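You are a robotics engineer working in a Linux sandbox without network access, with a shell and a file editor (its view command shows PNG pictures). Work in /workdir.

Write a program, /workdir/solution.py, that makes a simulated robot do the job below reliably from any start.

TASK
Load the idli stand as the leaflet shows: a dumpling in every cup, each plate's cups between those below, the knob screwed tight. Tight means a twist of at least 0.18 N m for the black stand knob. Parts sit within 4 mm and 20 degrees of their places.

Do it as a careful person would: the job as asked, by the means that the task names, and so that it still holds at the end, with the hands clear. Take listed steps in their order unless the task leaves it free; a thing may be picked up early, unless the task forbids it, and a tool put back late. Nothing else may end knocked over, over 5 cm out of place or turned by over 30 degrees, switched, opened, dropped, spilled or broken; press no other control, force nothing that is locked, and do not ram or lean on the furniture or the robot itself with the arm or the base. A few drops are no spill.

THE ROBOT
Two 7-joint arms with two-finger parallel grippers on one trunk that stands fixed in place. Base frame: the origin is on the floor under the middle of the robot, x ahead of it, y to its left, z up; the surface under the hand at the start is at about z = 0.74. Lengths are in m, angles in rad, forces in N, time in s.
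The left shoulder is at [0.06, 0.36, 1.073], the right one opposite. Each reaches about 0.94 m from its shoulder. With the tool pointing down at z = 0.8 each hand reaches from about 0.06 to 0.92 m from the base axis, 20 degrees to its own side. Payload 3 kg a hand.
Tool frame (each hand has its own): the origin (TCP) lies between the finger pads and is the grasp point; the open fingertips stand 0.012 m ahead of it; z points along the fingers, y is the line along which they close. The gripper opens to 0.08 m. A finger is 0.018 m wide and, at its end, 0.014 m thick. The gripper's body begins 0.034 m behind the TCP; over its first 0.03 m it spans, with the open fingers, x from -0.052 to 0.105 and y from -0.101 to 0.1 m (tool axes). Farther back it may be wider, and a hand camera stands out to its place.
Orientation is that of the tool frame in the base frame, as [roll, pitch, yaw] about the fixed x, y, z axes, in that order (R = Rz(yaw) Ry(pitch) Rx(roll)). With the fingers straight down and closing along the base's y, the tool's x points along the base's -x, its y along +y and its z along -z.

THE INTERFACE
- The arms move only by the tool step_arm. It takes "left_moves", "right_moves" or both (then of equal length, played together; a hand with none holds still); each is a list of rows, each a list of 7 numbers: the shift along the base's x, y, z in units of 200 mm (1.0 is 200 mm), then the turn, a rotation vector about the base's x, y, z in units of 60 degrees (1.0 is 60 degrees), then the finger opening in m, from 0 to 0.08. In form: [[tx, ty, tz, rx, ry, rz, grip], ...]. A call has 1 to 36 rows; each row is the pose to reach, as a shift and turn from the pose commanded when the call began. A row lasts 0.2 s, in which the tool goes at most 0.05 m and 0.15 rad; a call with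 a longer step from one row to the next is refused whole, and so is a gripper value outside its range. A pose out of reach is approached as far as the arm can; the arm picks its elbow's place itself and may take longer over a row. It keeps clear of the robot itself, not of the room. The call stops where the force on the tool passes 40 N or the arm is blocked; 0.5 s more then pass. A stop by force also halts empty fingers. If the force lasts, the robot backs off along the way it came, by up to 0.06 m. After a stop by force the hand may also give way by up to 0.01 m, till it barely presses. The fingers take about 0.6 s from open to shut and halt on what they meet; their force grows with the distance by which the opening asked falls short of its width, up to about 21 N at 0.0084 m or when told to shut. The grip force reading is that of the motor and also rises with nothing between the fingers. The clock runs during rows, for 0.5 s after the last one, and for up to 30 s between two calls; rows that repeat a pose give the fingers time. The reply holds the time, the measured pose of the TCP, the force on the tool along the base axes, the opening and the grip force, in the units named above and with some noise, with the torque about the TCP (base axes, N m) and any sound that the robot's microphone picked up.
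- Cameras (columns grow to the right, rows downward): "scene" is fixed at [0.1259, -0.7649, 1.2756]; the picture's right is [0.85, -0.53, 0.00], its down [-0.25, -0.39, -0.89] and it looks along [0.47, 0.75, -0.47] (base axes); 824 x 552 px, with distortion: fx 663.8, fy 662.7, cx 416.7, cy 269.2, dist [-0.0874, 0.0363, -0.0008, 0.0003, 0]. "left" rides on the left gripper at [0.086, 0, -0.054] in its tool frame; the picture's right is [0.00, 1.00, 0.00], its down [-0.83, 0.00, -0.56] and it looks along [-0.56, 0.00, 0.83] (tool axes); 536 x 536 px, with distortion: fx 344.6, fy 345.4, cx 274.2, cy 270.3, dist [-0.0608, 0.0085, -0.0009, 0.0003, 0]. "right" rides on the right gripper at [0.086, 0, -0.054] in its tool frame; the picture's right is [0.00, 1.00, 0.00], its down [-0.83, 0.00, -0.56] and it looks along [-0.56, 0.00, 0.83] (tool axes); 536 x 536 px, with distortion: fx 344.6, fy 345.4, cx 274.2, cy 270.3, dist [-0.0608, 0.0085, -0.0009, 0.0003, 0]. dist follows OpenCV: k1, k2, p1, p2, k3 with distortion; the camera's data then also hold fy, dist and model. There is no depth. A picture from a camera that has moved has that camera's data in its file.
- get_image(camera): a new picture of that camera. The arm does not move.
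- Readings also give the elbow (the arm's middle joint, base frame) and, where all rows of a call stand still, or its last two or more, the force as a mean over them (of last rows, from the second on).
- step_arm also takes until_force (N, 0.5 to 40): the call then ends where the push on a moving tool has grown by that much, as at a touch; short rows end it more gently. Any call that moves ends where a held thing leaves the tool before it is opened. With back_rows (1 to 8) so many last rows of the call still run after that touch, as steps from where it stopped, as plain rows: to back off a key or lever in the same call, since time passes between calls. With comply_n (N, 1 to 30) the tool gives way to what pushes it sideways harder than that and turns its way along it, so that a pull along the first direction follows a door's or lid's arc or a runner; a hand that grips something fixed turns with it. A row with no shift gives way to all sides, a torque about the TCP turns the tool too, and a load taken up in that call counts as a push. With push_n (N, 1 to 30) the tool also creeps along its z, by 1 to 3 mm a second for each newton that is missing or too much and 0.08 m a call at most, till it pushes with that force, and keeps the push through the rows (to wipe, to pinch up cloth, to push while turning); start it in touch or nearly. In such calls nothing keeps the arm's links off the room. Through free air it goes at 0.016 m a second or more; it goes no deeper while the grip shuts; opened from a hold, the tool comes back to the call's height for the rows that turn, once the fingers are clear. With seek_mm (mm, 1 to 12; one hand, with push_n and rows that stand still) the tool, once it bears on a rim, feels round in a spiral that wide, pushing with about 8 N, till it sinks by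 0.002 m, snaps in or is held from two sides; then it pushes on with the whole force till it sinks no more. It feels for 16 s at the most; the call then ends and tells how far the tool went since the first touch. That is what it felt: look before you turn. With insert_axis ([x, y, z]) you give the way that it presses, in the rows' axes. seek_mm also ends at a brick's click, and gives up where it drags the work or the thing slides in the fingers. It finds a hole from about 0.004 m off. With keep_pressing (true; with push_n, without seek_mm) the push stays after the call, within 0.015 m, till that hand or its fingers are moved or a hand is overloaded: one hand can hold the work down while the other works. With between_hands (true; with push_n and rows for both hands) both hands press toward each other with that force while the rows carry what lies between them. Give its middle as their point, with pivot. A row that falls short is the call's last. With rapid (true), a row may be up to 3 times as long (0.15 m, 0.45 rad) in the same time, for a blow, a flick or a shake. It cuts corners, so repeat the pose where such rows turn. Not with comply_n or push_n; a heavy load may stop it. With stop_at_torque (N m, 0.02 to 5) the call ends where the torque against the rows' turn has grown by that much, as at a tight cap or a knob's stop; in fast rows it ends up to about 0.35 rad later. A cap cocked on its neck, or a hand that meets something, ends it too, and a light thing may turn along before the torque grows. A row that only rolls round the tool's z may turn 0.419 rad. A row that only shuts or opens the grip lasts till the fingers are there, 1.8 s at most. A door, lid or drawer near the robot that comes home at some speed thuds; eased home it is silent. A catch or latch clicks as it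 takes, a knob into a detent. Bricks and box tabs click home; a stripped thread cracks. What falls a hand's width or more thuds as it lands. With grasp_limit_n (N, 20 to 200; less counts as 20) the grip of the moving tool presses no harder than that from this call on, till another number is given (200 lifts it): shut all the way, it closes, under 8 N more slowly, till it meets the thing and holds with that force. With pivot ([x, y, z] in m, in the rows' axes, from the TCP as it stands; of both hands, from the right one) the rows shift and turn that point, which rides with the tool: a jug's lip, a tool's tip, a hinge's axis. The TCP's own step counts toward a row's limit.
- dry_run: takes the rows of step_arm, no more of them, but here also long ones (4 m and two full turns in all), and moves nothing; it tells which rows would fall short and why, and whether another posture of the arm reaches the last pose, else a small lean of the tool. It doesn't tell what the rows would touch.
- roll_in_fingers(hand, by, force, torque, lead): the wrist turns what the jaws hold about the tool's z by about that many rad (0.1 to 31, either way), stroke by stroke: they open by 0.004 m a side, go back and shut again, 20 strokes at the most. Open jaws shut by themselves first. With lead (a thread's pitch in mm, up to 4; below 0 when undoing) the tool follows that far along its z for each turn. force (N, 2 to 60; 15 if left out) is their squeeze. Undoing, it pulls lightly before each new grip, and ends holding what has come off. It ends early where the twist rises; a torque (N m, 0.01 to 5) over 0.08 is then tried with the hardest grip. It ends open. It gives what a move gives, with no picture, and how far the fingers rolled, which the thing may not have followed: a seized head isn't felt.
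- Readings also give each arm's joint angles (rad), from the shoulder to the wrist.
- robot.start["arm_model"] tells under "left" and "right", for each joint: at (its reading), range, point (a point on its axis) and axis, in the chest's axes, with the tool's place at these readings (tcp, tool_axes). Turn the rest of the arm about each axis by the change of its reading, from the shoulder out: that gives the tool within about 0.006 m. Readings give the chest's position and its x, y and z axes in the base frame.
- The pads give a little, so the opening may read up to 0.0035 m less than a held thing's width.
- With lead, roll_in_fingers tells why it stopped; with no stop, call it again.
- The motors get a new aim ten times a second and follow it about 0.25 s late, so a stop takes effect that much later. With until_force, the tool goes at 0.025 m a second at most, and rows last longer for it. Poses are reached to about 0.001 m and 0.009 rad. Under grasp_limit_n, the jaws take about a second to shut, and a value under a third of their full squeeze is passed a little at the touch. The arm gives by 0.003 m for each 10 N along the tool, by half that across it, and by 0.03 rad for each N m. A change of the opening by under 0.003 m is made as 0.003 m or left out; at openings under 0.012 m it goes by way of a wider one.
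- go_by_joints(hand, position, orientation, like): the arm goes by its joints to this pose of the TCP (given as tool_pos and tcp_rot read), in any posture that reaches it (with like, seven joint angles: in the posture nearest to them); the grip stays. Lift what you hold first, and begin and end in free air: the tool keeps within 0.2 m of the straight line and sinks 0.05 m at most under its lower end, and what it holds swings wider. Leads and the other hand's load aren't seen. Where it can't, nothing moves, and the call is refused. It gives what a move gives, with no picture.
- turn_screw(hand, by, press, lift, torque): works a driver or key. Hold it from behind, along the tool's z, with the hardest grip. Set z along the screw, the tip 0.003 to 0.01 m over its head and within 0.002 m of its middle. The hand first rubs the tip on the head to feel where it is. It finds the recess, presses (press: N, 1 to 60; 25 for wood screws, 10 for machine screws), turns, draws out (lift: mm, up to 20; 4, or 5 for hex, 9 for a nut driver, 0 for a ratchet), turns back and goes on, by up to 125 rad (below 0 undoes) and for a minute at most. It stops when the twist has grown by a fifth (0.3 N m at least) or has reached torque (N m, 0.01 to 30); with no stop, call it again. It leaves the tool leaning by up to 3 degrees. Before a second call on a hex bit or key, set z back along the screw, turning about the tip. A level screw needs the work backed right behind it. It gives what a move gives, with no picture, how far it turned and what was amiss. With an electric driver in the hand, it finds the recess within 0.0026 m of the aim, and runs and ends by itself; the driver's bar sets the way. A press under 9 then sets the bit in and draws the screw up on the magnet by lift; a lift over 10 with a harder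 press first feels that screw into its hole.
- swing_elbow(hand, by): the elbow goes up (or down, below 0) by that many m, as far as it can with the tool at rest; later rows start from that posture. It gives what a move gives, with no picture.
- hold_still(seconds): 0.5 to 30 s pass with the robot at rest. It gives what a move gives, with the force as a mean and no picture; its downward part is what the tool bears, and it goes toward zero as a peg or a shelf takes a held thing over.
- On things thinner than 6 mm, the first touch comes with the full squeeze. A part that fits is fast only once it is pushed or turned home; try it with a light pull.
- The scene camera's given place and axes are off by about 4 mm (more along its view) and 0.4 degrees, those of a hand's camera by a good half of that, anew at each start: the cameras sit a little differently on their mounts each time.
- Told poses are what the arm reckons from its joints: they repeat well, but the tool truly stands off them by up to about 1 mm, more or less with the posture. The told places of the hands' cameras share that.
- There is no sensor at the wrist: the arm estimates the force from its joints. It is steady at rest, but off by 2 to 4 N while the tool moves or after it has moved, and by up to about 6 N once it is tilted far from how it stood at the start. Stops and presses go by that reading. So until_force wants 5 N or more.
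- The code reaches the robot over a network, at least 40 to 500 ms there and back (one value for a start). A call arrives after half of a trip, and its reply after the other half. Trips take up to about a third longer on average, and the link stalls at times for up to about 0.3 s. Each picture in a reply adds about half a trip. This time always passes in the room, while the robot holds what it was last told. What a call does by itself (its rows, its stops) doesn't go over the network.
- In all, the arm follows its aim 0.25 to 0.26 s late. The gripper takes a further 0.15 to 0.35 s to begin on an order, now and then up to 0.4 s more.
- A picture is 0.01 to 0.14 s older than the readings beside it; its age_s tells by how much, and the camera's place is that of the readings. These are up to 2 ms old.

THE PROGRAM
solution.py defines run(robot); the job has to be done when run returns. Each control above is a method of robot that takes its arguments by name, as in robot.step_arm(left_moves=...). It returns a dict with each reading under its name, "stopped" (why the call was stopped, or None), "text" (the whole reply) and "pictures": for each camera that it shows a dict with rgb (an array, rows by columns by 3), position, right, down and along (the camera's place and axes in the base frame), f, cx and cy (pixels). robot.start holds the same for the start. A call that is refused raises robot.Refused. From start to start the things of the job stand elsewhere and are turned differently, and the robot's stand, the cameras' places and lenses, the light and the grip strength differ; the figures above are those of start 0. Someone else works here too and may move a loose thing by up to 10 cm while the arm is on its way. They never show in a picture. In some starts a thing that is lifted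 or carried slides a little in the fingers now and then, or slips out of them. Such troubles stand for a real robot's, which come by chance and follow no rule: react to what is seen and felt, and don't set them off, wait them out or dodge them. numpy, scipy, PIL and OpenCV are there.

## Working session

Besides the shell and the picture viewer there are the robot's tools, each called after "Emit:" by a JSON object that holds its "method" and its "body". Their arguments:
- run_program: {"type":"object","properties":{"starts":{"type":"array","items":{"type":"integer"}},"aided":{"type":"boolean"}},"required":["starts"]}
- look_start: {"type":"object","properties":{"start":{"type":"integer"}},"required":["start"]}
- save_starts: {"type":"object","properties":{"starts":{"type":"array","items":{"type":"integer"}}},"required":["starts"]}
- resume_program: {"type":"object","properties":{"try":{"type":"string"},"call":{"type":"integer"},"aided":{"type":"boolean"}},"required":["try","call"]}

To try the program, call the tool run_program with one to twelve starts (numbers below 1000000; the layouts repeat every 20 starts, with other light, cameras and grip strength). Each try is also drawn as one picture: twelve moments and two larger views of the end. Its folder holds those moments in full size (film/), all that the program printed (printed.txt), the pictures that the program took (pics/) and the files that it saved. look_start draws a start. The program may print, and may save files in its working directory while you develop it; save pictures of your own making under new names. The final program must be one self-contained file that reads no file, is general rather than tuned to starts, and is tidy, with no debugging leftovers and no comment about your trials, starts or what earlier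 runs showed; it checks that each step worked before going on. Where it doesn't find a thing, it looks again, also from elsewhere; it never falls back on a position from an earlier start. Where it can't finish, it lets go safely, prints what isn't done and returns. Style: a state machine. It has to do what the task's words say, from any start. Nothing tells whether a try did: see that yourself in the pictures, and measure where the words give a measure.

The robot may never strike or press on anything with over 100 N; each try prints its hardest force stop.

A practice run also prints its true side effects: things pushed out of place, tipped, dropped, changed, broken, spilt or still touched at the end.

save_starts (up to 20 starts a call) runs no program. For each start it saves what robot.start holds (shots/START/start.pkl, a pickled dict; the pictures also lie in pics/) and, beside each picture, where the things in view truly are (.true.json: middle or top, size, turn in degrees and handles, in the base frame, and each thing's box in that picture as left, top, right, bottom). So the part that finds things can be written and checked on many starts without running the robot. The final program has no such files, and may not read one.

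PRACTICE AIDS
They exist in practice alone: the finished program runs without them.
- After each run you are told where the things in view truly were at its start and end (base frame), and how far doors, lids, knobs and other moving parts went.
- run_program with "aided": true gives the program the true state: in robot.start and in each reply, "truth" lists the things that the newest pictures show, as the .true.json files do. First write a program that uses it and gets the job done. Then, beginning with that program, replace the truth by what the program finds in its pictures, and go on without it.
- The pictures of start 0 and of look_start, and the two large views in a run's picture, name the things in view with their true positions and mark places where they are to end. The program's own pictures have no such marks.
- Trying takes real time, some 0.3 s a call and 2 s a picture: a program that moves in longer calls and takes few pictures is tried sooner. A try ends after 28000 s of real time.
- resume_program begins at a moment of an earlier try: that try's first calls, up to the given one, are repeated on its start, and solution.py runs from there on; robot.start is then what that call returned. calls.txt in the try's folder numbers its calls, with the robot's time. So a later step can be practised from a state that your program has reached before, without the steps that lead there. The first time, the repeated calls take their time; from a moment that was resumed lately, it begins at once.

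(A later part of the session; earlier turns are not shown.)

```bash
cd /workdir && cat src/b_things.py src/c_arm.py
```

```text
from a_vision import *

# Sizes of the things; heights count from a thing's foot.
TRAY, TRAY_RIM = 0.004, 0.012
PLATE_RADIUS, PLATE_FACE, HUB_FOOT, HUB_TOP = 0.0795, 0.012, 0.004, 0.024
CUP_CIRCLE, CUP_TURN, CUP_FLOOR = 0.044, deg(120), 0.001
SPACER_RADIUS, SPACER_TOP = 0.009, 0.022
DUMPLING_RADIUS, DUMPLING_MIDDLE = 0.0187, 0.017
KNOB_RADIUS = 0.0165
STAND_RADIUS, FIRST_SEAT, TIER, ROD_TOP = 0.060, 0.018, 0.040, 0.172

STEAM_HOLES = [arc(0.0015, PLATE_FACE, 6, 0.0577 * heading(a) + r * heading(b))
               for a in deg([60, 180, 300])
               for r, b in [(0.0, 0.0)] + [(0.0076, b) for b in deg(range(30, 390, 60))]]
CUP_RIMS = [arc(0.029, PLATE_FACE, 40, CUP_CIRCLE * heading(a)) for a in deg([0, 120, 240])]
HOLES = Outline(*STEAM_HOLES)
RIM = Outline(arc(PLATE_RADIUS - 0.001, PLATE_FACE, 40))
PLATE = Outline(*STEAM_HOLES, *CUP_RIMS)
SPACER = Outline(arc(SPACER_RADIUS, SPACER_TOP, 24), arc(0.0035, SPACER_TOP, 16))
COLLAR = Outline(arc(SPACER_RADIUS, SPACER_TOP, 14, span=(-75, 75)), flanks(SPACER_RADIUS, 0.004, 0.02, 5),
                 facing="upright")
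DUMPLING = Outline(arc(DUMPLING_RADIUS, 0, 32), facing="round", lift=DUMPLING_MIDDLE)
SKIN = Outline(arc(0.004, 0, 8), arc(0.008, 0, 16), arc(0.012, 0, 24), facing="round", lift=DUMPLING_MIDDLE)
KNOB = Outline(arc(KNOB_RADIUS, 0.0265, 18, span=(90, 270)), arc(KNOB_RADIUS, 0.013, 18, span=(-90, 90)),
               facing="upright")
FOOT = Outline(arc(STAND_RADIUS, 0.002, 40))
BASE = Outline(arc(STAND_RADIUS, 0.002, 60), arc(0.009, 0.022, 16), flanks(0.003, 0.03, 0.16, 12), facing="upright")
SHAFT_EDGES = flanks(0.003, ROD_TOP - 0.05, ROD_TOP - 0.002, 14)
TIP_EDGES = (arc(0.0021, ROD_TOP, 12), arc(0.003, ROD_TOP - 0.001, 8, span=(90, 270)),
             arc(0.003, ROD_TOP - 0.014, 8, span=(-70, 70)))
SHAFT = Outline(SHAFT_EDGES, facing="upright")
TIP = Outline(*TIP_EDGES, facing="upright")
ROD = Outline(SHAFT_EDGES, *TIP_EDGES, facing="upright")


def distinct(poses, gap):
    kept = []
    for pose in poses:
        if all(apart(pose, other) > gap for other in kept):
            kept.append(pose)
    return kept


def settle(views, outline, guess, far, free=(0, 1)):
    """The best fit within so far of the guess."""
    span = (far, min(far / 4, 0.001))
    return refine(views, outline, best_of(views, outline, lattice(guess, x=span, y=span)), list(free))


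def ring_colours(view, pose, radius, z):
    return view.colours(pose[:3] + arc(radius, z, 16)[:, :3])


def is_red(colours):
    return colours[..., 0] > 1.45 * colours[..., 1:].max(-1)


def is_green(colours):
    return colours[..., 1] > 1.25 * colours[..., ::2].max(-1)


def fit_plate(view, guess):
    """The plate whose rim is about at the guess."""
    pose = best_of([view], RIM, lattice(guess, x=(0.003, 0.001), y=(0.003, 0.001), z=(0.008, 0.002)))
    turns = [lattice(start, x=(0.001, 0.001), y=(0.001, 0.001), yaw=(deg(60), deg(1.5))) for start in (guess, pose)]
    pose = best_of([view], PLATE, np.vstack(turns))
    sight = (view.eye - pose[:3]) / (view.eye[2] - pose[2])
    depths = pose + np.arange(-0.009, 0.01, 0.0015)[:, None] * upright(*sight)
    near = [lattice(start, x=(0.002, 0.001), y=(0.002, 0.001), yaw=(deg(1.5), deg(1.5))) for start in depths]
    return refine([view], PLATE, best_of([view], PLATE, np.vstack(near)), [0, 1, 2, 3])


def is_plate(view, pose):
    return view.match(HOLES, pose)[0] > 0.3 and view.match(PLATE, pose)[0] > 0.45


def find_plates(view, level):
    fits = [fit_plate(view, guess) for guess in view.search(RIM, level, 0.5, 4)]
    return distinct([pose for pose in fits if is_plate(view, pose)], 0.05)


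def dumpling_likeness(view, pose):
    """High for a pale ball with a clear outline and a smooth skin."""
    pixels, normals = view.trace(SKIN, pose)
    _, contrast, seen = view.edge_across(pixels, normals)
    seen = seen > 0.99
    if seen.mean() < 0.75:
        return 0.0
    colour = np.median(view.sample(view.rgb, pixels)[seen], 0)
    if colour.min() < 0.5 * colour.max() or colour.mean() < 0.55 * view.brightness:
        return 0.0
    scale = view.pixels_per_mm(pose)
    return view.match(DUMPLING, pose, slack=scale)[0] - 4 * scale * np.sqrt(np.percentile(contrast[seen], 80))


def is_dumpling(view, pose):
    return dumpling_likeness(view, pose) > 0.55


def is_spacer(view, pose):
    bore, top = (ring_colours(view, pose, radius, SPACER_TOP) for radius in (0.001, 0.0063))
    if min(len(bore), len(top)) < 14 or view.match(SPACER, pose)[0] < 0.62:
        return False
    return np.median(bore[:, 1]) < 0.85 * np.percentile(top[:, 1], 15)


def is_knob(view, pose):
    head, around = ring_colours(view, pose, 0.011, 0.024), ring_colours(view, pose, 0.028, 0.01)
    if min(len(head), len(around)) < 10 or view.match(KNOB, pose, slack=0.6 * view.pixels_per_mm(pose))[0] < 0.66:
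        return False
    grey = np.mean(is_red(head + 10) | is_green(head + 10)) < 0.2
    return grey and np.percentile(head.max(1), 20) < 0.65 * np.median(around.max(1)) and not is_dumpling(view, pose)


class Kind:
    """How one kind of part looks, what room it takes up and how it is gripped."""

    def __init__(self, name, outline, is_there, balls, grip_height, leans, opening, width):
        self.name, self.outline, self.is_there, self.balls = name, outline, is_there, np.array(balls)
        self.grip_height, self.leans, self.opening, self.width = grip_height, deg(leans), opening, width

    def find(self, view, level):
        if self is PLATES:
            return find_plates(view, level)
        fits = [settle([view], self.outline, guess, 0.002) for guess in view.search(self.outline, level, 0.42, 24)]
        return distinct([pose for pose in fits if self.is_there(view, pose)], 0.015)


def disc(radius, z, ball):
    """Balls (x, y, z, radius) that fill a level disc."""
    rings = [arc(r, z, int(2 * np.pi * r / ball) + 1)[:, :3] for r in np.arange(radius - ball, 0, -2 * ball)]
    return np.insert(np.vstack(rings), 3, ball, axis=1)


PLATES = Kind("plate", PLATE, is_plate, [*disc(PLATE_RADIUS, 0.006, 0.006), (0, 0, 0.016, 0.011)],
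              grip_height=0.029, leans=(38, 10), opening=0.04, width=0.019)
SPACERS = Kind("spacer", SPACER, is_spacer, [(0, 0, 0.007, 0.010), (0, 0, 0.014, 0.011)],
               grip_height=0.024, leans=(38, 10), opening=0.032, width=0.018)
DUMPLINGS = Kind("dumpling", DUMPLING, is_dumpling, [(0, 0, DUMPLING_MIDDLE, 0.019)],
                 grip_height=0.023, leans=(12, 0, 24), opening=0.05, width=0.037)
KNOBS = Kind("knob", KNOB, is_knob, [(0, 0, 0.017, 0.018)],
             grip_height=0.027, leans=(0,), opening=0.048, width=0.034)


def calibrate(views, poses):
    """The camera's offset on its mount, from several views of one plate at rest.

    Gives the offset, the plate's pose and the worst view's misfit in pixels.
    """
    snapped = [view.snap(HOLES, refine([view], HOLES, pose, [0, 1, 2, 3]), 2.0) for view, pose in zip(views, poses)]
    first = upright(*np.mean(poses, 0)[:3], poses[0][3])
    turns = [np.round((pose[3] - first[3]) / CUP_TURN) * CUP_TURN for pose in poses]

    def misfits(change):
        for view, edges, turn in zip(views, snapped, turns):
            view.remount(change[:6] * 1e-3)
            yield view.misfit(HOLES, first + upright(*change[6:9] * 1e-3, change[9] * 1e-3 + turn), edges)

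    def cost(change):
        return np.concatenate([*misfits(change), change[:6] / (2.5, 2.5, 5, 5, 5, 5)])

    change = least_squares(cost, np.zeros(10), loss="soft_l1", f_scale=0.5).x
    worst = max(np.sqrt(np.mean(errors ** 2)) for errors in misfits(change))
    return change[:6] * 1e-3, first + upright(*change[6:] * 1e-3), worst
from b_things import *

# A hand pose is (x, y, z, yaw, lean): the fingers point down, lean raises the
# camera's side, and the wrist then stands off toward yaw.
CAMERA, CAMERA_SIGHT = np.array([0.086, 0.0, -0.054]), np.array([-0.562, 0.0, 0.827])
CAMERA_DOWN = deg(34)
TRAVEL = ROD_TOP + 0.055


def attitude(yaw, lean):
    return Rotation.from_euler("yz", [lean, yaw]).as_matrix() @ np.diag([-1.0, 1.0, -1.0])


def hand_pose(point, yaw, lean, local=np.zeros(3)):
    """The pose that brings a point of the tool frame to a point of the room."""
    return np.r_[np.asarray(point)[:3] - attitude(yaw, lean) @ local, yaw, lean]


def at_height(pose, z):
    return np.r_[pose[:2], z, pose[3:]]


def hand_boxes(opening):
    """The hand as boxes (low corner, high corner) in the tool frame."""
    inner = opening / 2
    boxes = [((-0.023, -0.102, -0.046), (0.023, 0.102, -0.034)), ((-0.032, -0.102, -0.107), (0.032, 0.102, -0.046)),
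             ((-0.055, -0.03, -0.085), (-0.03, 0.03, -0.042)), ((0.03, -0.006, -0.1), (0.075, 0.006, -0.062)),
             ((0.07, -0.02, -0.087), (0.112, 0.02, -0.046))]
    boxes += [((-x, -y, -0.25), (x, y, -0.107)) for x, y in ((0.046, 0.018), (0.018, 0.046), (0.036, 0.036))]
    for half, thick, back, front in ((0.009, 0.015, -0.012, 0.012), (0.011, 0.028, -0.034, -0.012)):
        boxes += [((-half, inner, back), (half, inner + thick, front)),
                  ((-half, -inner - thick, back), (half, -inner, front))]
    return np.array(boxes)


class Trouble(Exception):
    """A step did not go as planned."""


class Arm:
    def __init__(self, robot, side):
        self.robot, self.side = robot, side
        self.sign = 1 if side == "left" else -1
        self.shoulder = np.add(robot.start["chest position"], robot.start["arm_model"][side]["point"][0])
        self.mount = np.zeros(6)
        self.table = 0.74
        self.opening = 0.08
        self.read(robot.start)
        self.aim = self.pos, self.axes

    def read(self, reply):
        self.reply = reply
        self.pos = np.array(reply[self.side + "_tool_pos"], float)
        self.axes = Rotation.from_euler("xyz", reply[self.side + "_tcp_rot"]).as_matrix()
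        self.gap = reply[self.side + "_finger_gap"]

    @property
    def pose(self):
        """The pose last commanded, with the yaw inside the wrist's range."""
        pos, axes = self.aim
        middle = -self.sign * deg(65)
        yaw = middle + wrap(np.arctan2(-axes[0, 1], axes[1, 1]) - middle)
        return np.r_[pos, yaw, np.arctan2(axes[2, 0], -axes[2, 2])]

    def point(self, local):
        return self.pos + self.axes @ local

    def play(self, poses, openings=None, **guard):
        pos, axes = self.aim
        rows = [[*(pose[:3] - pos) / 0.2, *Rotation.from_matrix(attitude(*pose[3:]) @ axes.T).as_rotvec() / deg(60),
                 opening] for pose, opening in zip(poses, openings or [self.opening] * len(poses))]
        self.read(self.robot.step_arm(**{self.side + "_moves": np.array(rows).tolist()}, **guard))
        self.aim = poses[-1][:3], attitude(*poses[-1][3:])
        stopped = self.reply["stopped"]
        if not stopped and np.linalg.norm(self.pos - self.aim[0]) > 0.01:
            stopped = "the pose was not reached"
        if stopped:
            self.aim = self.pos, self.axes
        return stopped

    def try_move(self, *poses, step=0.045, **guard):
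        """Goes through the poses in straight legs; tells why it stopped, if it did."""
        path, here = [], self.pose
        for pose in poses:
            leg = pose - here
            count = int(max(np.linalg.norm(leg[:3]) / step, np.linalg.norm(leg[3:]) / 0.125)) + 1
            path += [here] * bool(path) + list(np.linspace(here, pose, count + 1)[1:])
            here = pose
        for first in range(0, len(path), 24):
            stopped = self.play(path[first:first + 24], **guard)
            if stopped:
                return stopped
        return None

    def move(self, *poses, **options):
        stopped = self.try_move(*poses, **options)
        if stopped:
            raise Trouble(f"the {self.side} arm stopped: {stopped}")

    def feel_down(self, pose):
        """Lowers the hand gently; tells whether it got there without meeting anything."""
        for _ in range(2):
            stopped = self.try_move(pose, step=0.006, until_force=7)
            if not stopped or self.pos[2] < pose[2] + 0.002:
                return True
            if self.reply[self.side + "_contact_force"][2] > 3:
                break
        return False

    def rise(self):
        if self.pose[2] < self.table + TRAVEL - 0.001:
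            self.move(at_height(self.pose, self.table + TRAVEL))

    def travel(self, pose):
        """Up to the height that clears the rod, across, and down to the pose."""
        height = self.table + TRAVEL
        self.rise()
        self.move(*[at_height(pose, height)] * bool(pose[2] < height - 0.001), pose)

    def set_fingers(self, opening, rows=1):
        self.opening = opening
        self.play([self.pose] * rows)

    def close_softly(self, opening):
        """Closes on a soft thing.

        Jaws that are held off the asked opening squeeze hard, so the order is
        eased by a millimetre while they are on their way: too little for them
        to follow. The hand stirs, as rows at rest would wait for the jaws.
        """
        first = self.gap - round(self.gap - opening, 3)
        self.opening = first + 0.0011
        self.play([self.pose + np.r_[0.0005 * UP, 0, 0], self.pose] * 3, [first] * 2 + [self.opening] * 4)

    def steer(self, local, point):
        """The pose that takes a point of the tool to the given point, going by where it is now."""
        return self.pose + np.r_[point - self.point(local), 0, 0]

    def look(self):
        picture = self.robot.get_image(camera=self.side)["pictures"][self.side]
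        return View(picture, self.pos, self.axes, self.gap, self.mount)

    def posture(self, pose):
        """With the elbow up: the wrist's place, the arm's stretch, and the wrist's twist, bend and roll."""
        axes = attitude(*pose[3:])
        tool, flange = axes[:, 2], pose[:3] - 0.207 * axes[:, 2]
        bearing = np.arctan2(*(flange - self.shoulder)[1::-1])
        outward = straight = unit(heading(bearing) - (heading(bearing) @ tool) * tool)
        for _ in range(4):
            wrist = flange - 0.088 * outward
            stretch, way = np.linalg.norm(wrist - self.shoulder), unit(wrist - self.shoulder)
            dip = np.arccos(np.clip((stretch ** 2 + 0.393 ** 2 - 0.327 ** 2) / (0.786 * stretch), -1, 1)) + deg(12)
            forearm = np.cos(dip) * way - np.sin(dip) * unit(UP - way[2] * way)
            if pose[4] > deg(1):
                outward = unit(forearm - (forearm @ tool) * tool)
        roll = np.arctan2(-outward @ axes[:, 1], -outward @ axes[:, 0])
        roll = pose[3] - bearing + wrap(roll - pose[3] + bearing)
        twist = np.arccos(np.clip(outward @ straight, -1, 1))
        return wrist, stretch, twist, np.arccos(forearm @ tool), self.sign * roll

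    def strain(self, *poses):
        """How awkward the poses are for the arm; infinite if one is out of its range."""
        worst = 0.0
        for pose in poses:
            _, stretch, twist, bend, roll = self.posture(pose)
            if not (0.22 < stretch < 0.705 and twist < 1.4 and -3.4 < roll < 1.85):
                return np.inf
            worst = max(worst, max(stretch - 0.64, 0) / 0.04 + max(0.4 - bend, 0) / 0.3 + max(twist - 0.8, 0) / 0.3
                        + max(abs(roll + 0.78) - 2.0, 0) / 0.4 + 0.1 * abs(roll))
        return worst

    def yaws(self):
        return self.sign * deg(np.arange(-230, 101, 5))

    def peer(self, point, distance, lean, yaws=None):
        """The easiest pose from which the camera looks at a point."""
        poses = [hand_pose(point, yaw, lean, CAMERA + distance * CAMERA_SIGHT)
                 for yaw in (self.yaws() if yaws is None else yaws)]
        now = self.pose[3]
        return min(poses, key=lambda pose: self.strain(pose) + 0.2 * abs(pose[3] - now))

    def park(self):
        self.rise()
        self.opening = 0.08
        self.move(np.array([*(self.shoulder[:2] + (0.33, self.sign * 0.12)), self.table + 0.36, 0.0, 0.0]))
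```

```bash
cd /workdir && cat src/d_scene.py
```

```text
from c_arm import *

PLATE_COUNT = 4
KINDS = (PLATES, SPACERS, DUMPLINGS, KNOBS)


def balls_at(kind, pose):
    return kind.balls + np.r_[pose[:3], 0]


class Scene:
    """What is known of the table: the loose parts, the stand and what is on it."""

    def __init__(self):
        self.loose = {kind: [] for kind in KINDS}
        self.tray_spots = np.zeros((0, 3))
        self.back = None
        self.stand = None
        self.plates = self.spacers = 0
        self.top_yaw = 0.0
        self.filled = [False] * 3

    def seat(self, tier):
        """The height of a plate's foot on the stand."""
        return self.stand[2] + FIRST_SEAT + tier * TIER

    def top_plate(self):
        return upright(*self.stand[:2], self.seat(self.plates - 1), self.top_yaw)

    def cup(self, index):
        """Where a dumpling stands in a cup of the top plate."""
        return upright(*self.top_plate()[:3] + CUP_CIRCLE * heading(self.top_yaw + index * CUP_TURN) + CUP_FLOOR * UP)

    def top_load(self):
        """Whether each cup of the top plate holds a dumpling, and its hub a spacer."""
        return [*self.filled, self.spacers == self.plates]

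    def read_top(self, view):
        """The same as a picture shows it."""
        balls = [settle([view], DUMPLING, self.cup(index), 0.004) for index in range(3)]
        hub = lattice(self.top_plate() + upright(0, 0, HUB_TOP), x=(0.001, 0.0005), y=(0.001, 0.0005))
        return [*(is_dumpling(view, ball) for ball in balls), view.match(COLLAR, hub).max() > 0.4]

    def behind_stand(self, view, pose):
        """Whether the stand or its load is in the line of sight to a place."""
        if self.stand is None:
            return False
        line = np.linspace(pose[:3] + 0.02 * UP, view.eye, 100)
        radius, top = (PLATE_RADIUS, self.seat(self.plates) - 0.004) if self.plates else (STAND_RADIUS, pose[2] + 0.025)
        return bool(np.any((apart(line, self.stand) < radius) & (line[:, 2] < top)))

    def in_plain_sight(self, view, kind, pose):
        steep = apart(view.eye, pose) < 0.75 * (view.eye[2] - pose[2])
        return steep and not self.behind_stand(view, pose) and view.shows(kind.outline.placed(pose, view.eye)[0][0]).all()

    def in_bounds(self, pose):
        return 0.2 < pose[0] < (self.back or 0.85) and abs(pose[1]) < 0.75

    def note(self, view, table):
        """Brings the loose parts up to date with a picture."""
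        for kind in KINDS:
            found = [pose for pose in kind.find(view, table + TRAY)
                     if self.in_bounds(pose) and not self.behind_stand(view, pose)]
            if kind is PLATES:
                found = [pose for pose in found if self.stand is None or apart(pose, self.stand) > 0.05]
            else:
                found = [self.grounded(view, kind, pose, table) for pose in found]
            unseen = [pose for pose in self.loose[kind] if not self.in_plain_sight(view, kind, pose)]
            self.loose[kind] = distinct(found + unseen, 0.9 * max(kind.width, 0.12 * (kind is PLATES)))
        for kind in KINDS[1:]:
            self.loose[kind] = [pose for pose in self.loose[kind]
                                if all(apart(pose, plate) > PLATE_RADIUS - 0.01 for plate in self.loose[PLATES])]

    @staticmethod
    def grounded(view, kind, pose, table):
        """The pose on the tray or, if no tray or leaf is seen round the part, on the table."""
        around = ring_colours(view, pose, kind.width / 2 + 0.007, 0.0)
        coloured = is_red(around) | is_green(around)
        if len(around) < 6 or coloured.mean() > 0.35:
            return pose
        return settle([view], kind.outline, pose - upright(0, 0, TRAY), 0.005)

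    def note_trays(self, view, table):
        spots = lattice(upright(*view.eye[:2].round(2), table + TRAY_RIM), x=(0.25, 0.005), y=(0.25, 0.005))[:, :3]
        red = spots[view.shows(spots)][is_red(view.colours(spots))]
        self.tray_spots = np.vstack([self.tray_spots, red])

    def set_back(self):
        """The hands keep in front of a slope that rises from just behind the farthest part."""
        plates = max(pose[0] for pose in self.loose[PLATES]) + 0.1
        for kind in KINDS[1:]:
            self.loose[kind] = [pose for pose in self.loose[kind] if pose[0] < plates]
        self.back = max([plates] + [pose[0] + 0.05 for pose in self.loose[DUMPLINGS]])

    def nearest(self, kind, point, within):
        pose = min(self.loose[kind], key=lambda pose: apart(pose, point), default=None)
        return pose if pose is not None and apart(pose, point) < within else None

    def forget(self, kind, point):
        self.loose[kind] = [pose for pose in self.loose[kind] if apart(pose, point) > kind.width / 2]

    def obstacles(self, skip=None):
        """Everything as balls (x, y, z, radius), but for the loose part at skip."""
        balls = [balls_at(kind, pose) for kind in KINDS for pose in self.loose[kind]
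                 if skip is None or apart(pose, skip) > 0.008]
        x, y, table = self.stand[:3]
        balls += [disc(STAND_RADIUS, 0.004, 0.006) + (x, y, table, 0),
                  [(x, y, table + z, 0.003) for z in np.arange(ROD_TOP, 0, -0.004)]]
        for tier in range(self.plates):
            balls.append(balls_at(PLATES, upright(x, y, self.seat(tier))))
        balls += [balls_at(DUMPLINGS, self.cup(index)) for index in range(3) if self.filled[index]]
        if skip is not None and skip[2] < table + TRAY / 2:
            rim = self.tray_spots[apart(self.tray_spots, skip) < 0.06]
            balls.append(np.insert(rim - 0.002 * UP, 3, 0.002, axis=1))
        return np.vstack(balls)

    def clearance(self, arm, pose, opening, balls):
        """The least room between the hand at a pose and the balls or the slope at the back."""
        axes, boxes, wrist = attitude(*pose[3:]), hand_boxes(opening), arm.posture(pose)[0]
        balls = balls[apart(balls, pose) < 0.3]
        local = ((balls[:, :3] - pose[:3]) @ axes)[:, None]
        outside = np.maximum(np.maximum(boxes[:, 0] - local, local - boxes[:, 1]), 0)
        to_hand = np.linalg.norm(outside, axis=2).min(1)
        to_wrist = np.linalg.norm(balls[:, :3] - wrist, axis=1) - 0.075
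        slope = unit(np.array([1.0, 0.0, -0.45]))
        reach = np.maximum(boxes[:, 0] * (slope @ axes), boxes[:, 1] * (slope @ axes)).sum(1).max()
        to_back = slope @ ((self.back, 0, arm.table) - pose[:3]) - reach
        return min(np.min(np.minimum(to_hand, to_wrist) - balls[:, 3], initial=1.0), to_back)
```

```bash
cd /workdir && cat src/e_job.py
```

```text
from d_scene import *

HOVER = 0.045
ROD_VIEW = 0.115
DUMPLING_GRIP = 0.034
TIGHT = 0.3
MOST_STEPS, MOST_TROUBLES = 220, 14


def crowding(clearance):
    return np.inf if clearance < 0.001 else max(0.014 - clearance, 0) / 0.003


class Load:
    """A part that an arm is to take, or holds."""

    def __init__(self, kind, arm, source, grasp, end_yaw):
        self.kind, self.arm, self.source, self.grasp, self.end_yaw = kind, arm, source, grasp, end_yaw
        self.local = None
        self.tries = 0

    def pose(self):
        """Where the held part is now."""
        return upright(*self.arm.point(self.local), self.source[3] + self.arm.pose[3] - self.grasp[3])


class Job:
    """The state machine: each state is a method that returns the next one."""

    def __init__(self, robot):
        self.robot = robot
        self.arms = [Arm(robot, "left"), Arm(robot, "right")]
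        self.scene = Scene()
        self.uncalibrated = list(self.arms)
        self.load = None
        self.placed = None
        self.knob_tight = False

    def run(self):
        state, steps, troubles = self.start, 0, 0
        while state:
            steps += 1
            if steps > MOST_STEPS or troubles > MOST_TROUBLES:
                state = self.finish
            try:
                state = state()
            except (Trouble, self.robot.Refused) as trouble:
                print(f"{state.__name__}: {trouble}")
                troubles += 1
                state = None if state == self.finish else self.recover

    # Looking

    def use(self, arm):
        """Gives the table to this arm."""
        if arm is not self.arm:
            self.arm.park()
            self.arm = arm
        if self.scene.stand is not None:
            self.scene.stand[2] = arm.table

    def look_from(self, pose):
        self.arm.travel(pose)
        return self.arm.look()

    def overviews(self):
        """Pictures from above that cover this arm's side of the table."""
        arm = self.arm
        for x, y in ((0.48, 0.42), (0.63, 0.42), (0.63, 0.12), (0.48, 0.12)):
            yield self.look_from(arm.peer((x, arm.sign * y, arm.table), 0.4, deg(24), arm.sign * deg([0, 15, 30])))

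    def sight_stand(self, view, wide=True):
        """Finds the stand, by its top plate once it has one. Gives that plate's or the stand's pose."""
        scene, table = self.scene, self.arm.table
        if scene.plates:
            guesses = [scene.top_plate(), *(view.search(RIM, scene.top_plate()[2], 0.45, 3) if wide else ())]
            fits = (fit_plate(view, guess) for guess in guesses)
            pose = next((fit for fit in fits if is_plate(view, fit) and abs(fit[2] - guesses[0][2]) < 0.007), None)
        else:
            fits = [settle([view], BASE, guess, 0.004) for guess in view.search(FOOT, table, 0.45, 8)]
            fits = [fit for fit in fits if scene.in_bounds(fit) and view.match(BASE, fit)[0] > 0.55]
            pose = max(fits, key=lambda fit: view.match(BASE, fit)[0], default=None)
        if pose is not None:
            scene.stand = upright(*pose[:2], table)
            if scene.plates:
                scene.top_yaw += wrap(pose[3] - scene.top_yaw, CUP_TURN)
        return pose

    def stand_views(self):
        """Slanted pictures of the stand from its three sides, so that the rod falls between two cups."""
        scene, arm = self.scene, self.arm
        yaws = [yaw for yaw in arm.yaws() if abs(wrap(yaw - scene.top_yaw, CUP_TURN)) > deg(48)]
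        for _ in range(3):
            point = np.r_[scene.stand[:2], scene.seat(max(scene.plates - 1, 0)) + PLATE_FACE]
            pose = arm.peer(point, 0.29, deg(8), yaws)
            if np.isfinite(arm.strain(pose)):
                yield self.look_from(pose)
            yaws = [yaw for yaw in yaws if abs(wrap(yaw - pose[3])) > deg(40)]

    def sight_rod(self, view, far):
        """Fits the rod's tip near where the stand is thought to be; tells how well it shows."""
        poses = lattice(self.scene.stand, x=(far, 0.0004), y=(far, 0.0004))
        scores = (view.match(TIP, poses) + view.match(ROD, poses)) / 2 - (apart(poses, self.scene.stand) / 0.007) ** 2
        return refine([view], ROD, poses[scores.argmax()], [0, 1]), scores.max()

    def sight_load(self, view):
        """Measures how a plate or spacer sits in the fingers."""
        load, arm = self.load, self.arm
        guess = load.pose()
        near = lattice(guess - upright(0, 0, 0.005), x=(0.002, 0.0005), y=(0.002, 0.0005), z=(0.008, 0.001))
        free = [0, 1, 2, 3, 4, 5] if load.kind is PLATES else [0, 1, 2]
        pose = refine([view], load.kind.outline, best_of([view], load.kind.outline, near), free)
        score = view.match(load.kind.outline, pose)[0]
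        self.log("load", load.kind.name, (pose - guess)[:3] @ attitude(arm.pose[3], 0) * 1e3, np.degrees(pose - guess)[3:], score)
        if score > 0.45:
            load.local = (pose[:3] - arm.pos) @ arm.axes

    # Planning

    def wanted(self):
        """The kind of part that the leaflet calls for next."""
        scene = self.scene
        if scene.plates == scene.spacers:
            return PLATES
        if not all(scene.filled):
            return DUMPLINGS
        return SPACERS if scene.plates < PLATE_COUNT else KNOBS

    def rod_route(self, yaw, lean):
        """The poses from which to see the rod and to go down it."""
        stand = self.scene.stand
        over = hand_pose(stand[:3] + TRAVEL * UP, yaw, lean)
        view = over + np.r_[(ROD_VIEW if lean > deg(20) else 0.04) * heading(yaw), 0, 0]
        return view, over, at_height(over, self.scene.seat(self.scene.spacers) + 0.04)

    def cup_plan(self, arm):
        """The cost, cup and hand pose of the easiest way to fill a cup."""
        scene, options = self.scene, []
        balls = scene.obstacles()
        balls = balls[balls[:, 2] > scene.top_plate()[2] + 0.008]
        for index in (index for index in range(3) if not scene.filled[index]):
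            for lean in deg([12, 0, 22]):
                for yaw in arm.yaws():
                    pose = hand_pose(scene.cup(index)[:3] + 0.0265 * UP, yaw, lean)
                    strain = arm.strain(pose, at_height(pose, arm.table + TRAVEL))
                    if np.isfinite(strain):
                        options.append((strain + crowding(scene.clearance(arm, pose, 0.048, balls)), index, pose))
        return min(options, key=lambda option: option[0], default=(np.inf, None, None))

    def grasp_plan(self, kind, arm, source):
        """The cost and the plan of the easiest way for an arm to bring a part to the rod."""
        scene, balls, options = self.scene, self.scene.obstacles(skip=source), []
        for rank, lean in enumerate(kind.leans):
            at_rod = {}
            if kind is not DUMPLINGS:
                at_rod = {yaw: arm.strain(*self.rod_route(yaw, lean)) for yaw in arm.yaws()}
            for yaw in arm.yaws():
                grasp = hand_pose(source[:3] + kind.grip_height * UP, yaw, lean)
                cost = arm.strain(grasp, at_height(grasp, arm.table + TRAVEL))
                if not np.isfinite(cost):
                    continue
                cost += crowding(scene.clearance(arm, grasp, kind.opening, balls))
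                if kind is PLATES:
                    turn = wrap(scene.plates * CUP_TURN / 2 - source[3], CUP_TURN)
                    ends = [yaw + turn + n * CUP_TURN for n in (-1, 0, 1)]
                    ends = {end: arm.strain(*self.rod_route(end, lean)) for end in ends}
                else:
                    ends = at_rod or {yaw: 0.0}
                end = min(ends, key=lambda end: ends[end] + 0.15 * abs(end - yaw))
                cost += ends[end] + 0.15 * abs(end - yaw) + (0.3 if kind is DUMPLINGS else 5.0) * rank
                options.append((cost, Load(kind, arm, source, grasp, end)))
        return min(options, key=lambda option: option[0], default=(np.inf, None))

    def choose(self, kind):
        """The part to take next: spacers that the growing stack would hem in come first."""
        scene = self.scene

        def side(pose):
            return self.arms[0 if pose[1] > scene.stand[1] else 1]

        def order(pose):
            hemmed_in = kind is not PLATES and apart(pose, scene.stand) < 0.13
            strayed = kind is DUMPLINGS and pose[2] < self.arm.table + TRAY / 2
            return not hemmed_in, strayed, not hemmed_in and side(pose) is not self.arm, apart(pose, scene.stand)

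        options = []
        for pose in sorted(scene.loose[kind], key=order):
            between = abs(pose[1] - scene.stand[1]) < 0.15
            plans = [self.grasp_plan(kind, arm, pose) for arm in (self.arms if between else [side(pose)])]
            options.append(min(plans, key=lambda plan: plan[0] + 0.5 * (plan[1] is None or plan[1].arm is not self.arm)))
            if options[-1][0] < (np.inf if not order(pose)[0] else 3.0):
                return options[-1][1]
        cost, load = min(options, key=lambda option: option[0], default=(np.inf, None))
        if not np.isfinite(cost):
            raise Trouble(f"no {kind.name} is seen where it can be gripped")
        return load

    # States

    def start(self):
        self.arms[1].park()
        return self.calibrate

    def calibrate(self):
        """Finds how an arm's camera sits, and the table's height, from views of a plate."""
        self.use(self.uncalibrated[0])
        arm = self.arm
        plates = next(filter(None, (find_plates(view, arm.table + TRAY) for view in self.overviews())), None)
        if not plates:
            raise Trouble("no plate is seen")
        plate = min(plates, key=lambda pose: apart(pose, arm.shoulder))
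        views, poses = [], []
        for distance, yaw, lean in ((0.28, 0, 34), (0.19, 50, 34), (0.19, -90, 34), (0.19, -20, 34), (0.2, -20, 5)):
            arm.move(arm.peer(plate[:3] + PLATE_FACE * UP, distance, deg(lean), [arm.sign * deg(yaw)]))
            views.append(arm.look())
            plate = min(find_plates(views[-1], plate[2]), key=lambda pose: apart(pose, plate), default=None)
            if plate is None:
                raise Trouble("the plate is no longer in sight")
            poses.append(plate)
        mount, plate, misfit = calibrate(views, poses)
        self.log("calib", arm.side, mount * 1e3, plate[2], misfit)
        if misfit > 1.2:
            raise Trouble("the views of the plate disagree")
        arm.mount, arm.table = mount, plate[2] - TRAY
        self.uncalibrated.pop(0)
        return self.calibrate if self.uncalibrated else self.survey

    def survey(self):
        """Maps the whole table."""
        scene, stand_seen = self.scene, False
        scene.tray_spots = scene.tray_spots[:0]
        for arm in sorted(self.arms, key=lambda arm: arm is not self.arm):
            self.use(arm)
            for view in self.overviews():
                stand_seen = stand_seen or self.sight_stand(view) is not None
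                scene.note(view, arm.table)
                scene.note_trays(view, arm.table)
        if not stand_seen:
            raise Trouble("the stand is not seen")
        if scene.back is None:
            scene.set_back()
        self.log("survey", {k.name: len(v) for k, v in scene.loose.items()}, scene.stand[:3], scene.back)
        return self.inspect

    def inspect(self):
        """Checks on the stand itself what has been done; where it is not as expected, three views decide."""
        scene, readings = self.scene, []
        placed, self.placed = self.placed, None
        for view in self.stand_views():
            if self.sight_stand(view) is None:
                continue
            scene.note(view, self.arm.table)
            if not scene.plates:
                return self.approach
            readings.append(scene.read_top(view))
            self.log("inspect", placed and placed.name, *self.dev_top(view))
            if readings[-1] == scene.top_load():
                return self.approach
        if readings:
            *scene.filled, spacer = (np.mean(readings, 0) + 0.01 * np.array(scene.top_load()) > 0.5).tolist()
            scene.spacers = scene.plates - 1 + spacer
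            return self.survey
        if placed is PLATES:
            scene.plates -= 1
            scene.filled = [scene.plates > 0] * 3
        raise Trouble("the stand is not as expected")

    def approach(self):
        """Goes over the next part and looks at it again from close by."""
        scene, kind = self.scene, self.wanted()
        load, count = self.choose(kind), len(scene.loose[kind])
        arm = load.arm
        self.use(arm)
        arm.opening = kind.opening
        view = self.look_from(at_height(load.grasp, load.grasp[2] + HOVER))
        scene.note(view, arm.table)
        seen = scene.nearest(kind, load.source, 0.008)
        self.log("approach", kind.name, arm.side, load.source[:4], np.degrees(load.grasp[3:]), np.degrees(load.end_yaw), None if seen is None else (seen - load.source)[:4] * 1e3)
        if seen is None and len(scene.loose[kind]) >= count:
            return self.approach
        if seen is None or not kind.is_there(view, seen):
            scene.forget(kind, load.source)
            raise Trouble(f"the {kind.name} is not where it was")
        if kind is PLATES:
            load.end_yaw -= wrap(seen[3] - load.source[3], CUP_TURN)
        load.source, load.grasp = seen, hand_pose(seen[:3] + kind.grip_height * UP, *load.grasp[3:])
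        if scene.clearance(arm, load.grasp, kind.opening, scene.obstacles(skip=seen)) < 0.001:
            return self.approach
        self.load = load
        return self.grip

    def grip(self):
        load, arm, kind = self.load, self.arm, self.load.kind
        arm.move(at_height(load.grasp, load.grasp[2] + 0.026))
        if not arm.feel_down(load.grasp):
            raise Trouble(f"the fingers met something on the way down to the {kind.name}")
        if kind is DUMPLINGS:
            arm.close_softly(DUMPLING_GRIP)
        else:
            arm.set_fingers(0.0)
            arm.set_fingers(0.0, 2)
        self.log("grip", kind.name, arm.gap, arm.opening, arm.reply[arm.side + "_gripper_force"], (arm.pos - load.grasp[:3]) * 1e3)
        if not kind.width - 0.0045 < arm.gap < kind.width + 0.002:
            raise Trouble(f"the fingers did not close on the {kind.name}")
        load.local = (load.source[:3] - arm.pos) @ arm.axes * (1, 0, 1)
        self.scene.forget(kind, load.source)
        arm.move(at_height(arm.pose, arm.pose[2] + 0.02), at_height(arm.pose, arm.table + TRAVEL), step=0.03)
        return self.fill_cup if kind is DUMPLINGS else self.sight

    def fill_cup(self):
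        load, arm, scene = self.load, self.arm, self.scene
        cost, index, pose = self.cup_plan(arm)
        if not np.isfinite(cost):
            raise Trouble("no cup can be reached")
        view = self.look_from(at_height(pose, arm.table + TRAVEL))
        held = load.pose()
        self.log("held", dumpling_likeness(view, settle([view], DUMPLING, held, 0.003)), arm.gap)
        view.hide(DUMPLING.placed(held, view.eye)[0][0])
        before = scene.cup(index)
        if self.sight_stand(view) is None:
            raise Trouble("the top plate is not seen")
        self.log("cup", index, cost, np.degrees(pose[3:]), (scene.cup(index) - before)[:3] * 1e3)
        if apart(scene.cup(index), before) > 0.004:
            return self.fill_cup
        pose[:2] = (scene.cup(index)[:3] - attitude(*pose[3:]) @ load.local)[:2]
        arm.move(at_height(pose, arm.pose[2]), at_height(pose, pose[2] + 0.02))
        if not arm.feel_down(pose) and arm.pos[2] > pose[2] + 0.008:
            raise Trouble("the hand met something over the cup")
        scene.filled[index] = True
        return self.release

    def sight(self):
        """Looks at the rod past the held part."""
        load, arm, scene = self.load, self.arm, self.scene
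        view = self.look_from(self.rod_route(load.end_yaw, load.grasp[4])[0])
        if load.kind is not KNOBS:
            self.sight_load(view)
        before = scene.stand
        if load.kind is PLATES:
            view.hide(load.pose()[:3] + arc(PLATE_RADIUS + 0.002, PLATE_FACE, 48)[:, :3])
            rod, score = self.sight_rod(view, 0.005)
        else:
            if self.sight_stand(view) is None:
                raise Trouble("the top plate is not seen")
            rod, score = self.sight_rod(view, 0.002)
        self.log("rod", (scene.stand - before)[:2] * 1e3, (rod - scene.stand)[:2] * 1e3, score, view.match(TIP, rod), view.match(SHAFT, rod))
        scene.stand = rod
        return self.screw if load.kind is KNOBS else self.thread

    def poke(self, mouth, tip):
        """Lowers a bore's mouth onto the rod's tip; tells whether the rod went in."""
        arm = self.arm
        for height in (0.007, 0.003):
            arm.move(arm.steer(mouth, tip + height * UP))
        miss = arm.point(mouth) - tip
        arm.feel_down(arm.steer(mouth, tip - 0.01 * UP))
        self.log("poke", miss * 1e3, (arm.point(mouth) - tip) * 1e3, arm.reply["stopped"], arm.reply[arm.side + "_contact_force"])
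        return arm.point(mouth)[2] < tip[2] - 0.006

    def thread(self):
        """Slips a plate or spacer over the rod and takes it down as far as the hand can go."""
        load, arm, scene = self.load, self.arm, self.scene
        lean = load.grasp[4]
        mouth = load.local + (HUB_FOOT if load.kind is PLATES else 0.0) * attitude(0, lean)[2]
        tip = scene.stand[:3] + ROD_TOP * UP
        arm.move(hand_pose(np.r_[tip[:2], arm.point(mouth)[2]], load.end_yaw, lean, mouth))
        for offset in [np.zeros(3), *(0.002 * heading(deg(np.arange(0, 360, 60))))]:
            if self.poke(mouth, tip + offset):
                break
            arm.move(at_height(arm.pose, arm.pose[2] + 0.006))
        else:
            raise Trouble(f"the {load.kind.name} does not go onto the rod")
        seat = scene.seat(scene.plates) if load.kind is PLATES else scene.seat(scene.plates - 1) + HUB_TOP
        lowest = tip[2] - (0.093 if lean > deg(20) else 0.03)
        pose = at_height(arm.pose, max(arm.pose[2] + seat + 0.0015 - load.pose()[2], lowest))
        ok = arm.feel_down(pose)
        self.log("down", ok, (arm.pos - pose[:3]) * 1e3, arm.reply["stopped"], arm.reply[arm.side + "_contact_force"])
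        if load.kind is PLATES:
            scene.plates, scene.top_yaw, scene.filled = scene.plates + 1, load.pose()[3], [False] * 3
        else:
            scene.spacers += 1
        return self.release

    def let_go(self):
        arm = self.arm
        arm.set_fingers(self.load.kind.width + 0.01)
        arm.set_fingers(arm.opening, 2)
        self.load = None
        arm.move(at_height(arm.pose, arm.pose[2] + 0.015), at_height(arm.pose, arm.table + TRAVEL), step=0.035)
        arm.opening = 0.08

    def release(self):
        self.placed = self.load.kind
        self.let_go()
        return self.inspect

    def screw(self):
        return None

    def put_back(self):
        """Sets the held part down where it came from."""
        arm, grasp = self.arm, self.load.grasp
        arm.travel(at_height(grasp, grasp[2] + HOVER))
        arm.feel_down(grasp)
        self.let_go()
        return self.survey

    def holds(self):
        """Whether a part is in the fingers."""
        load, arm = self.load, self.arm
        if load is None or load.local is None:
            return False
        arm.set_fingers(arm.opening, 2)
        if load.kind is not DUMPLINGS:
            return arm.gap > load.kind.width / 2
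        view = arm.look()
        self.log("holds", dumpling_likeness(view, settle([view], DUMPLING, load.pose(), 0.004)))
        return dumpling_likeness(view, settle([view], DUMPLING, load.pose(), 0.004)) > 0.15

    def recover(self):
        """Gets clear, then tries again with a held part or else looks over the table anew."""
        load, arm = self.load, self.arm
        if self.holds():
            load.tries += 1
            if load.tries > 2:
                return self.put_back
            return self.fill_cup if load.kind is DUMPLINGS else self.sight
        if load:
            arm.set_fingers(load.kind.opening)
        self.load = None
        arm.rise()
        arm.opening = 0.08
        return self.calibrate if self.uncalibrated else self.survey

    def finish(self):
        """Tells what is not done, sets down what is held and takes the hands away."""
        scene = self.scene
        if not self.knob_tight:
            dumplings = 3 * max(scene.plates - 1, 0) + sum(scene.filled)
            print(f"Not done: the stand holds {scene.plates} of {PLATE_COUNT} plates, {dumplings} of "
                  f"{3 * PLATE_COUNT} dumplings and {scene.spacers} of {PLATE_COUNT - 1} spacers; the knob is not tight.")
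        if self.holds():
            self.put_back()
        self.arm.park()


def run(robot):
    Job(robot).run()
```

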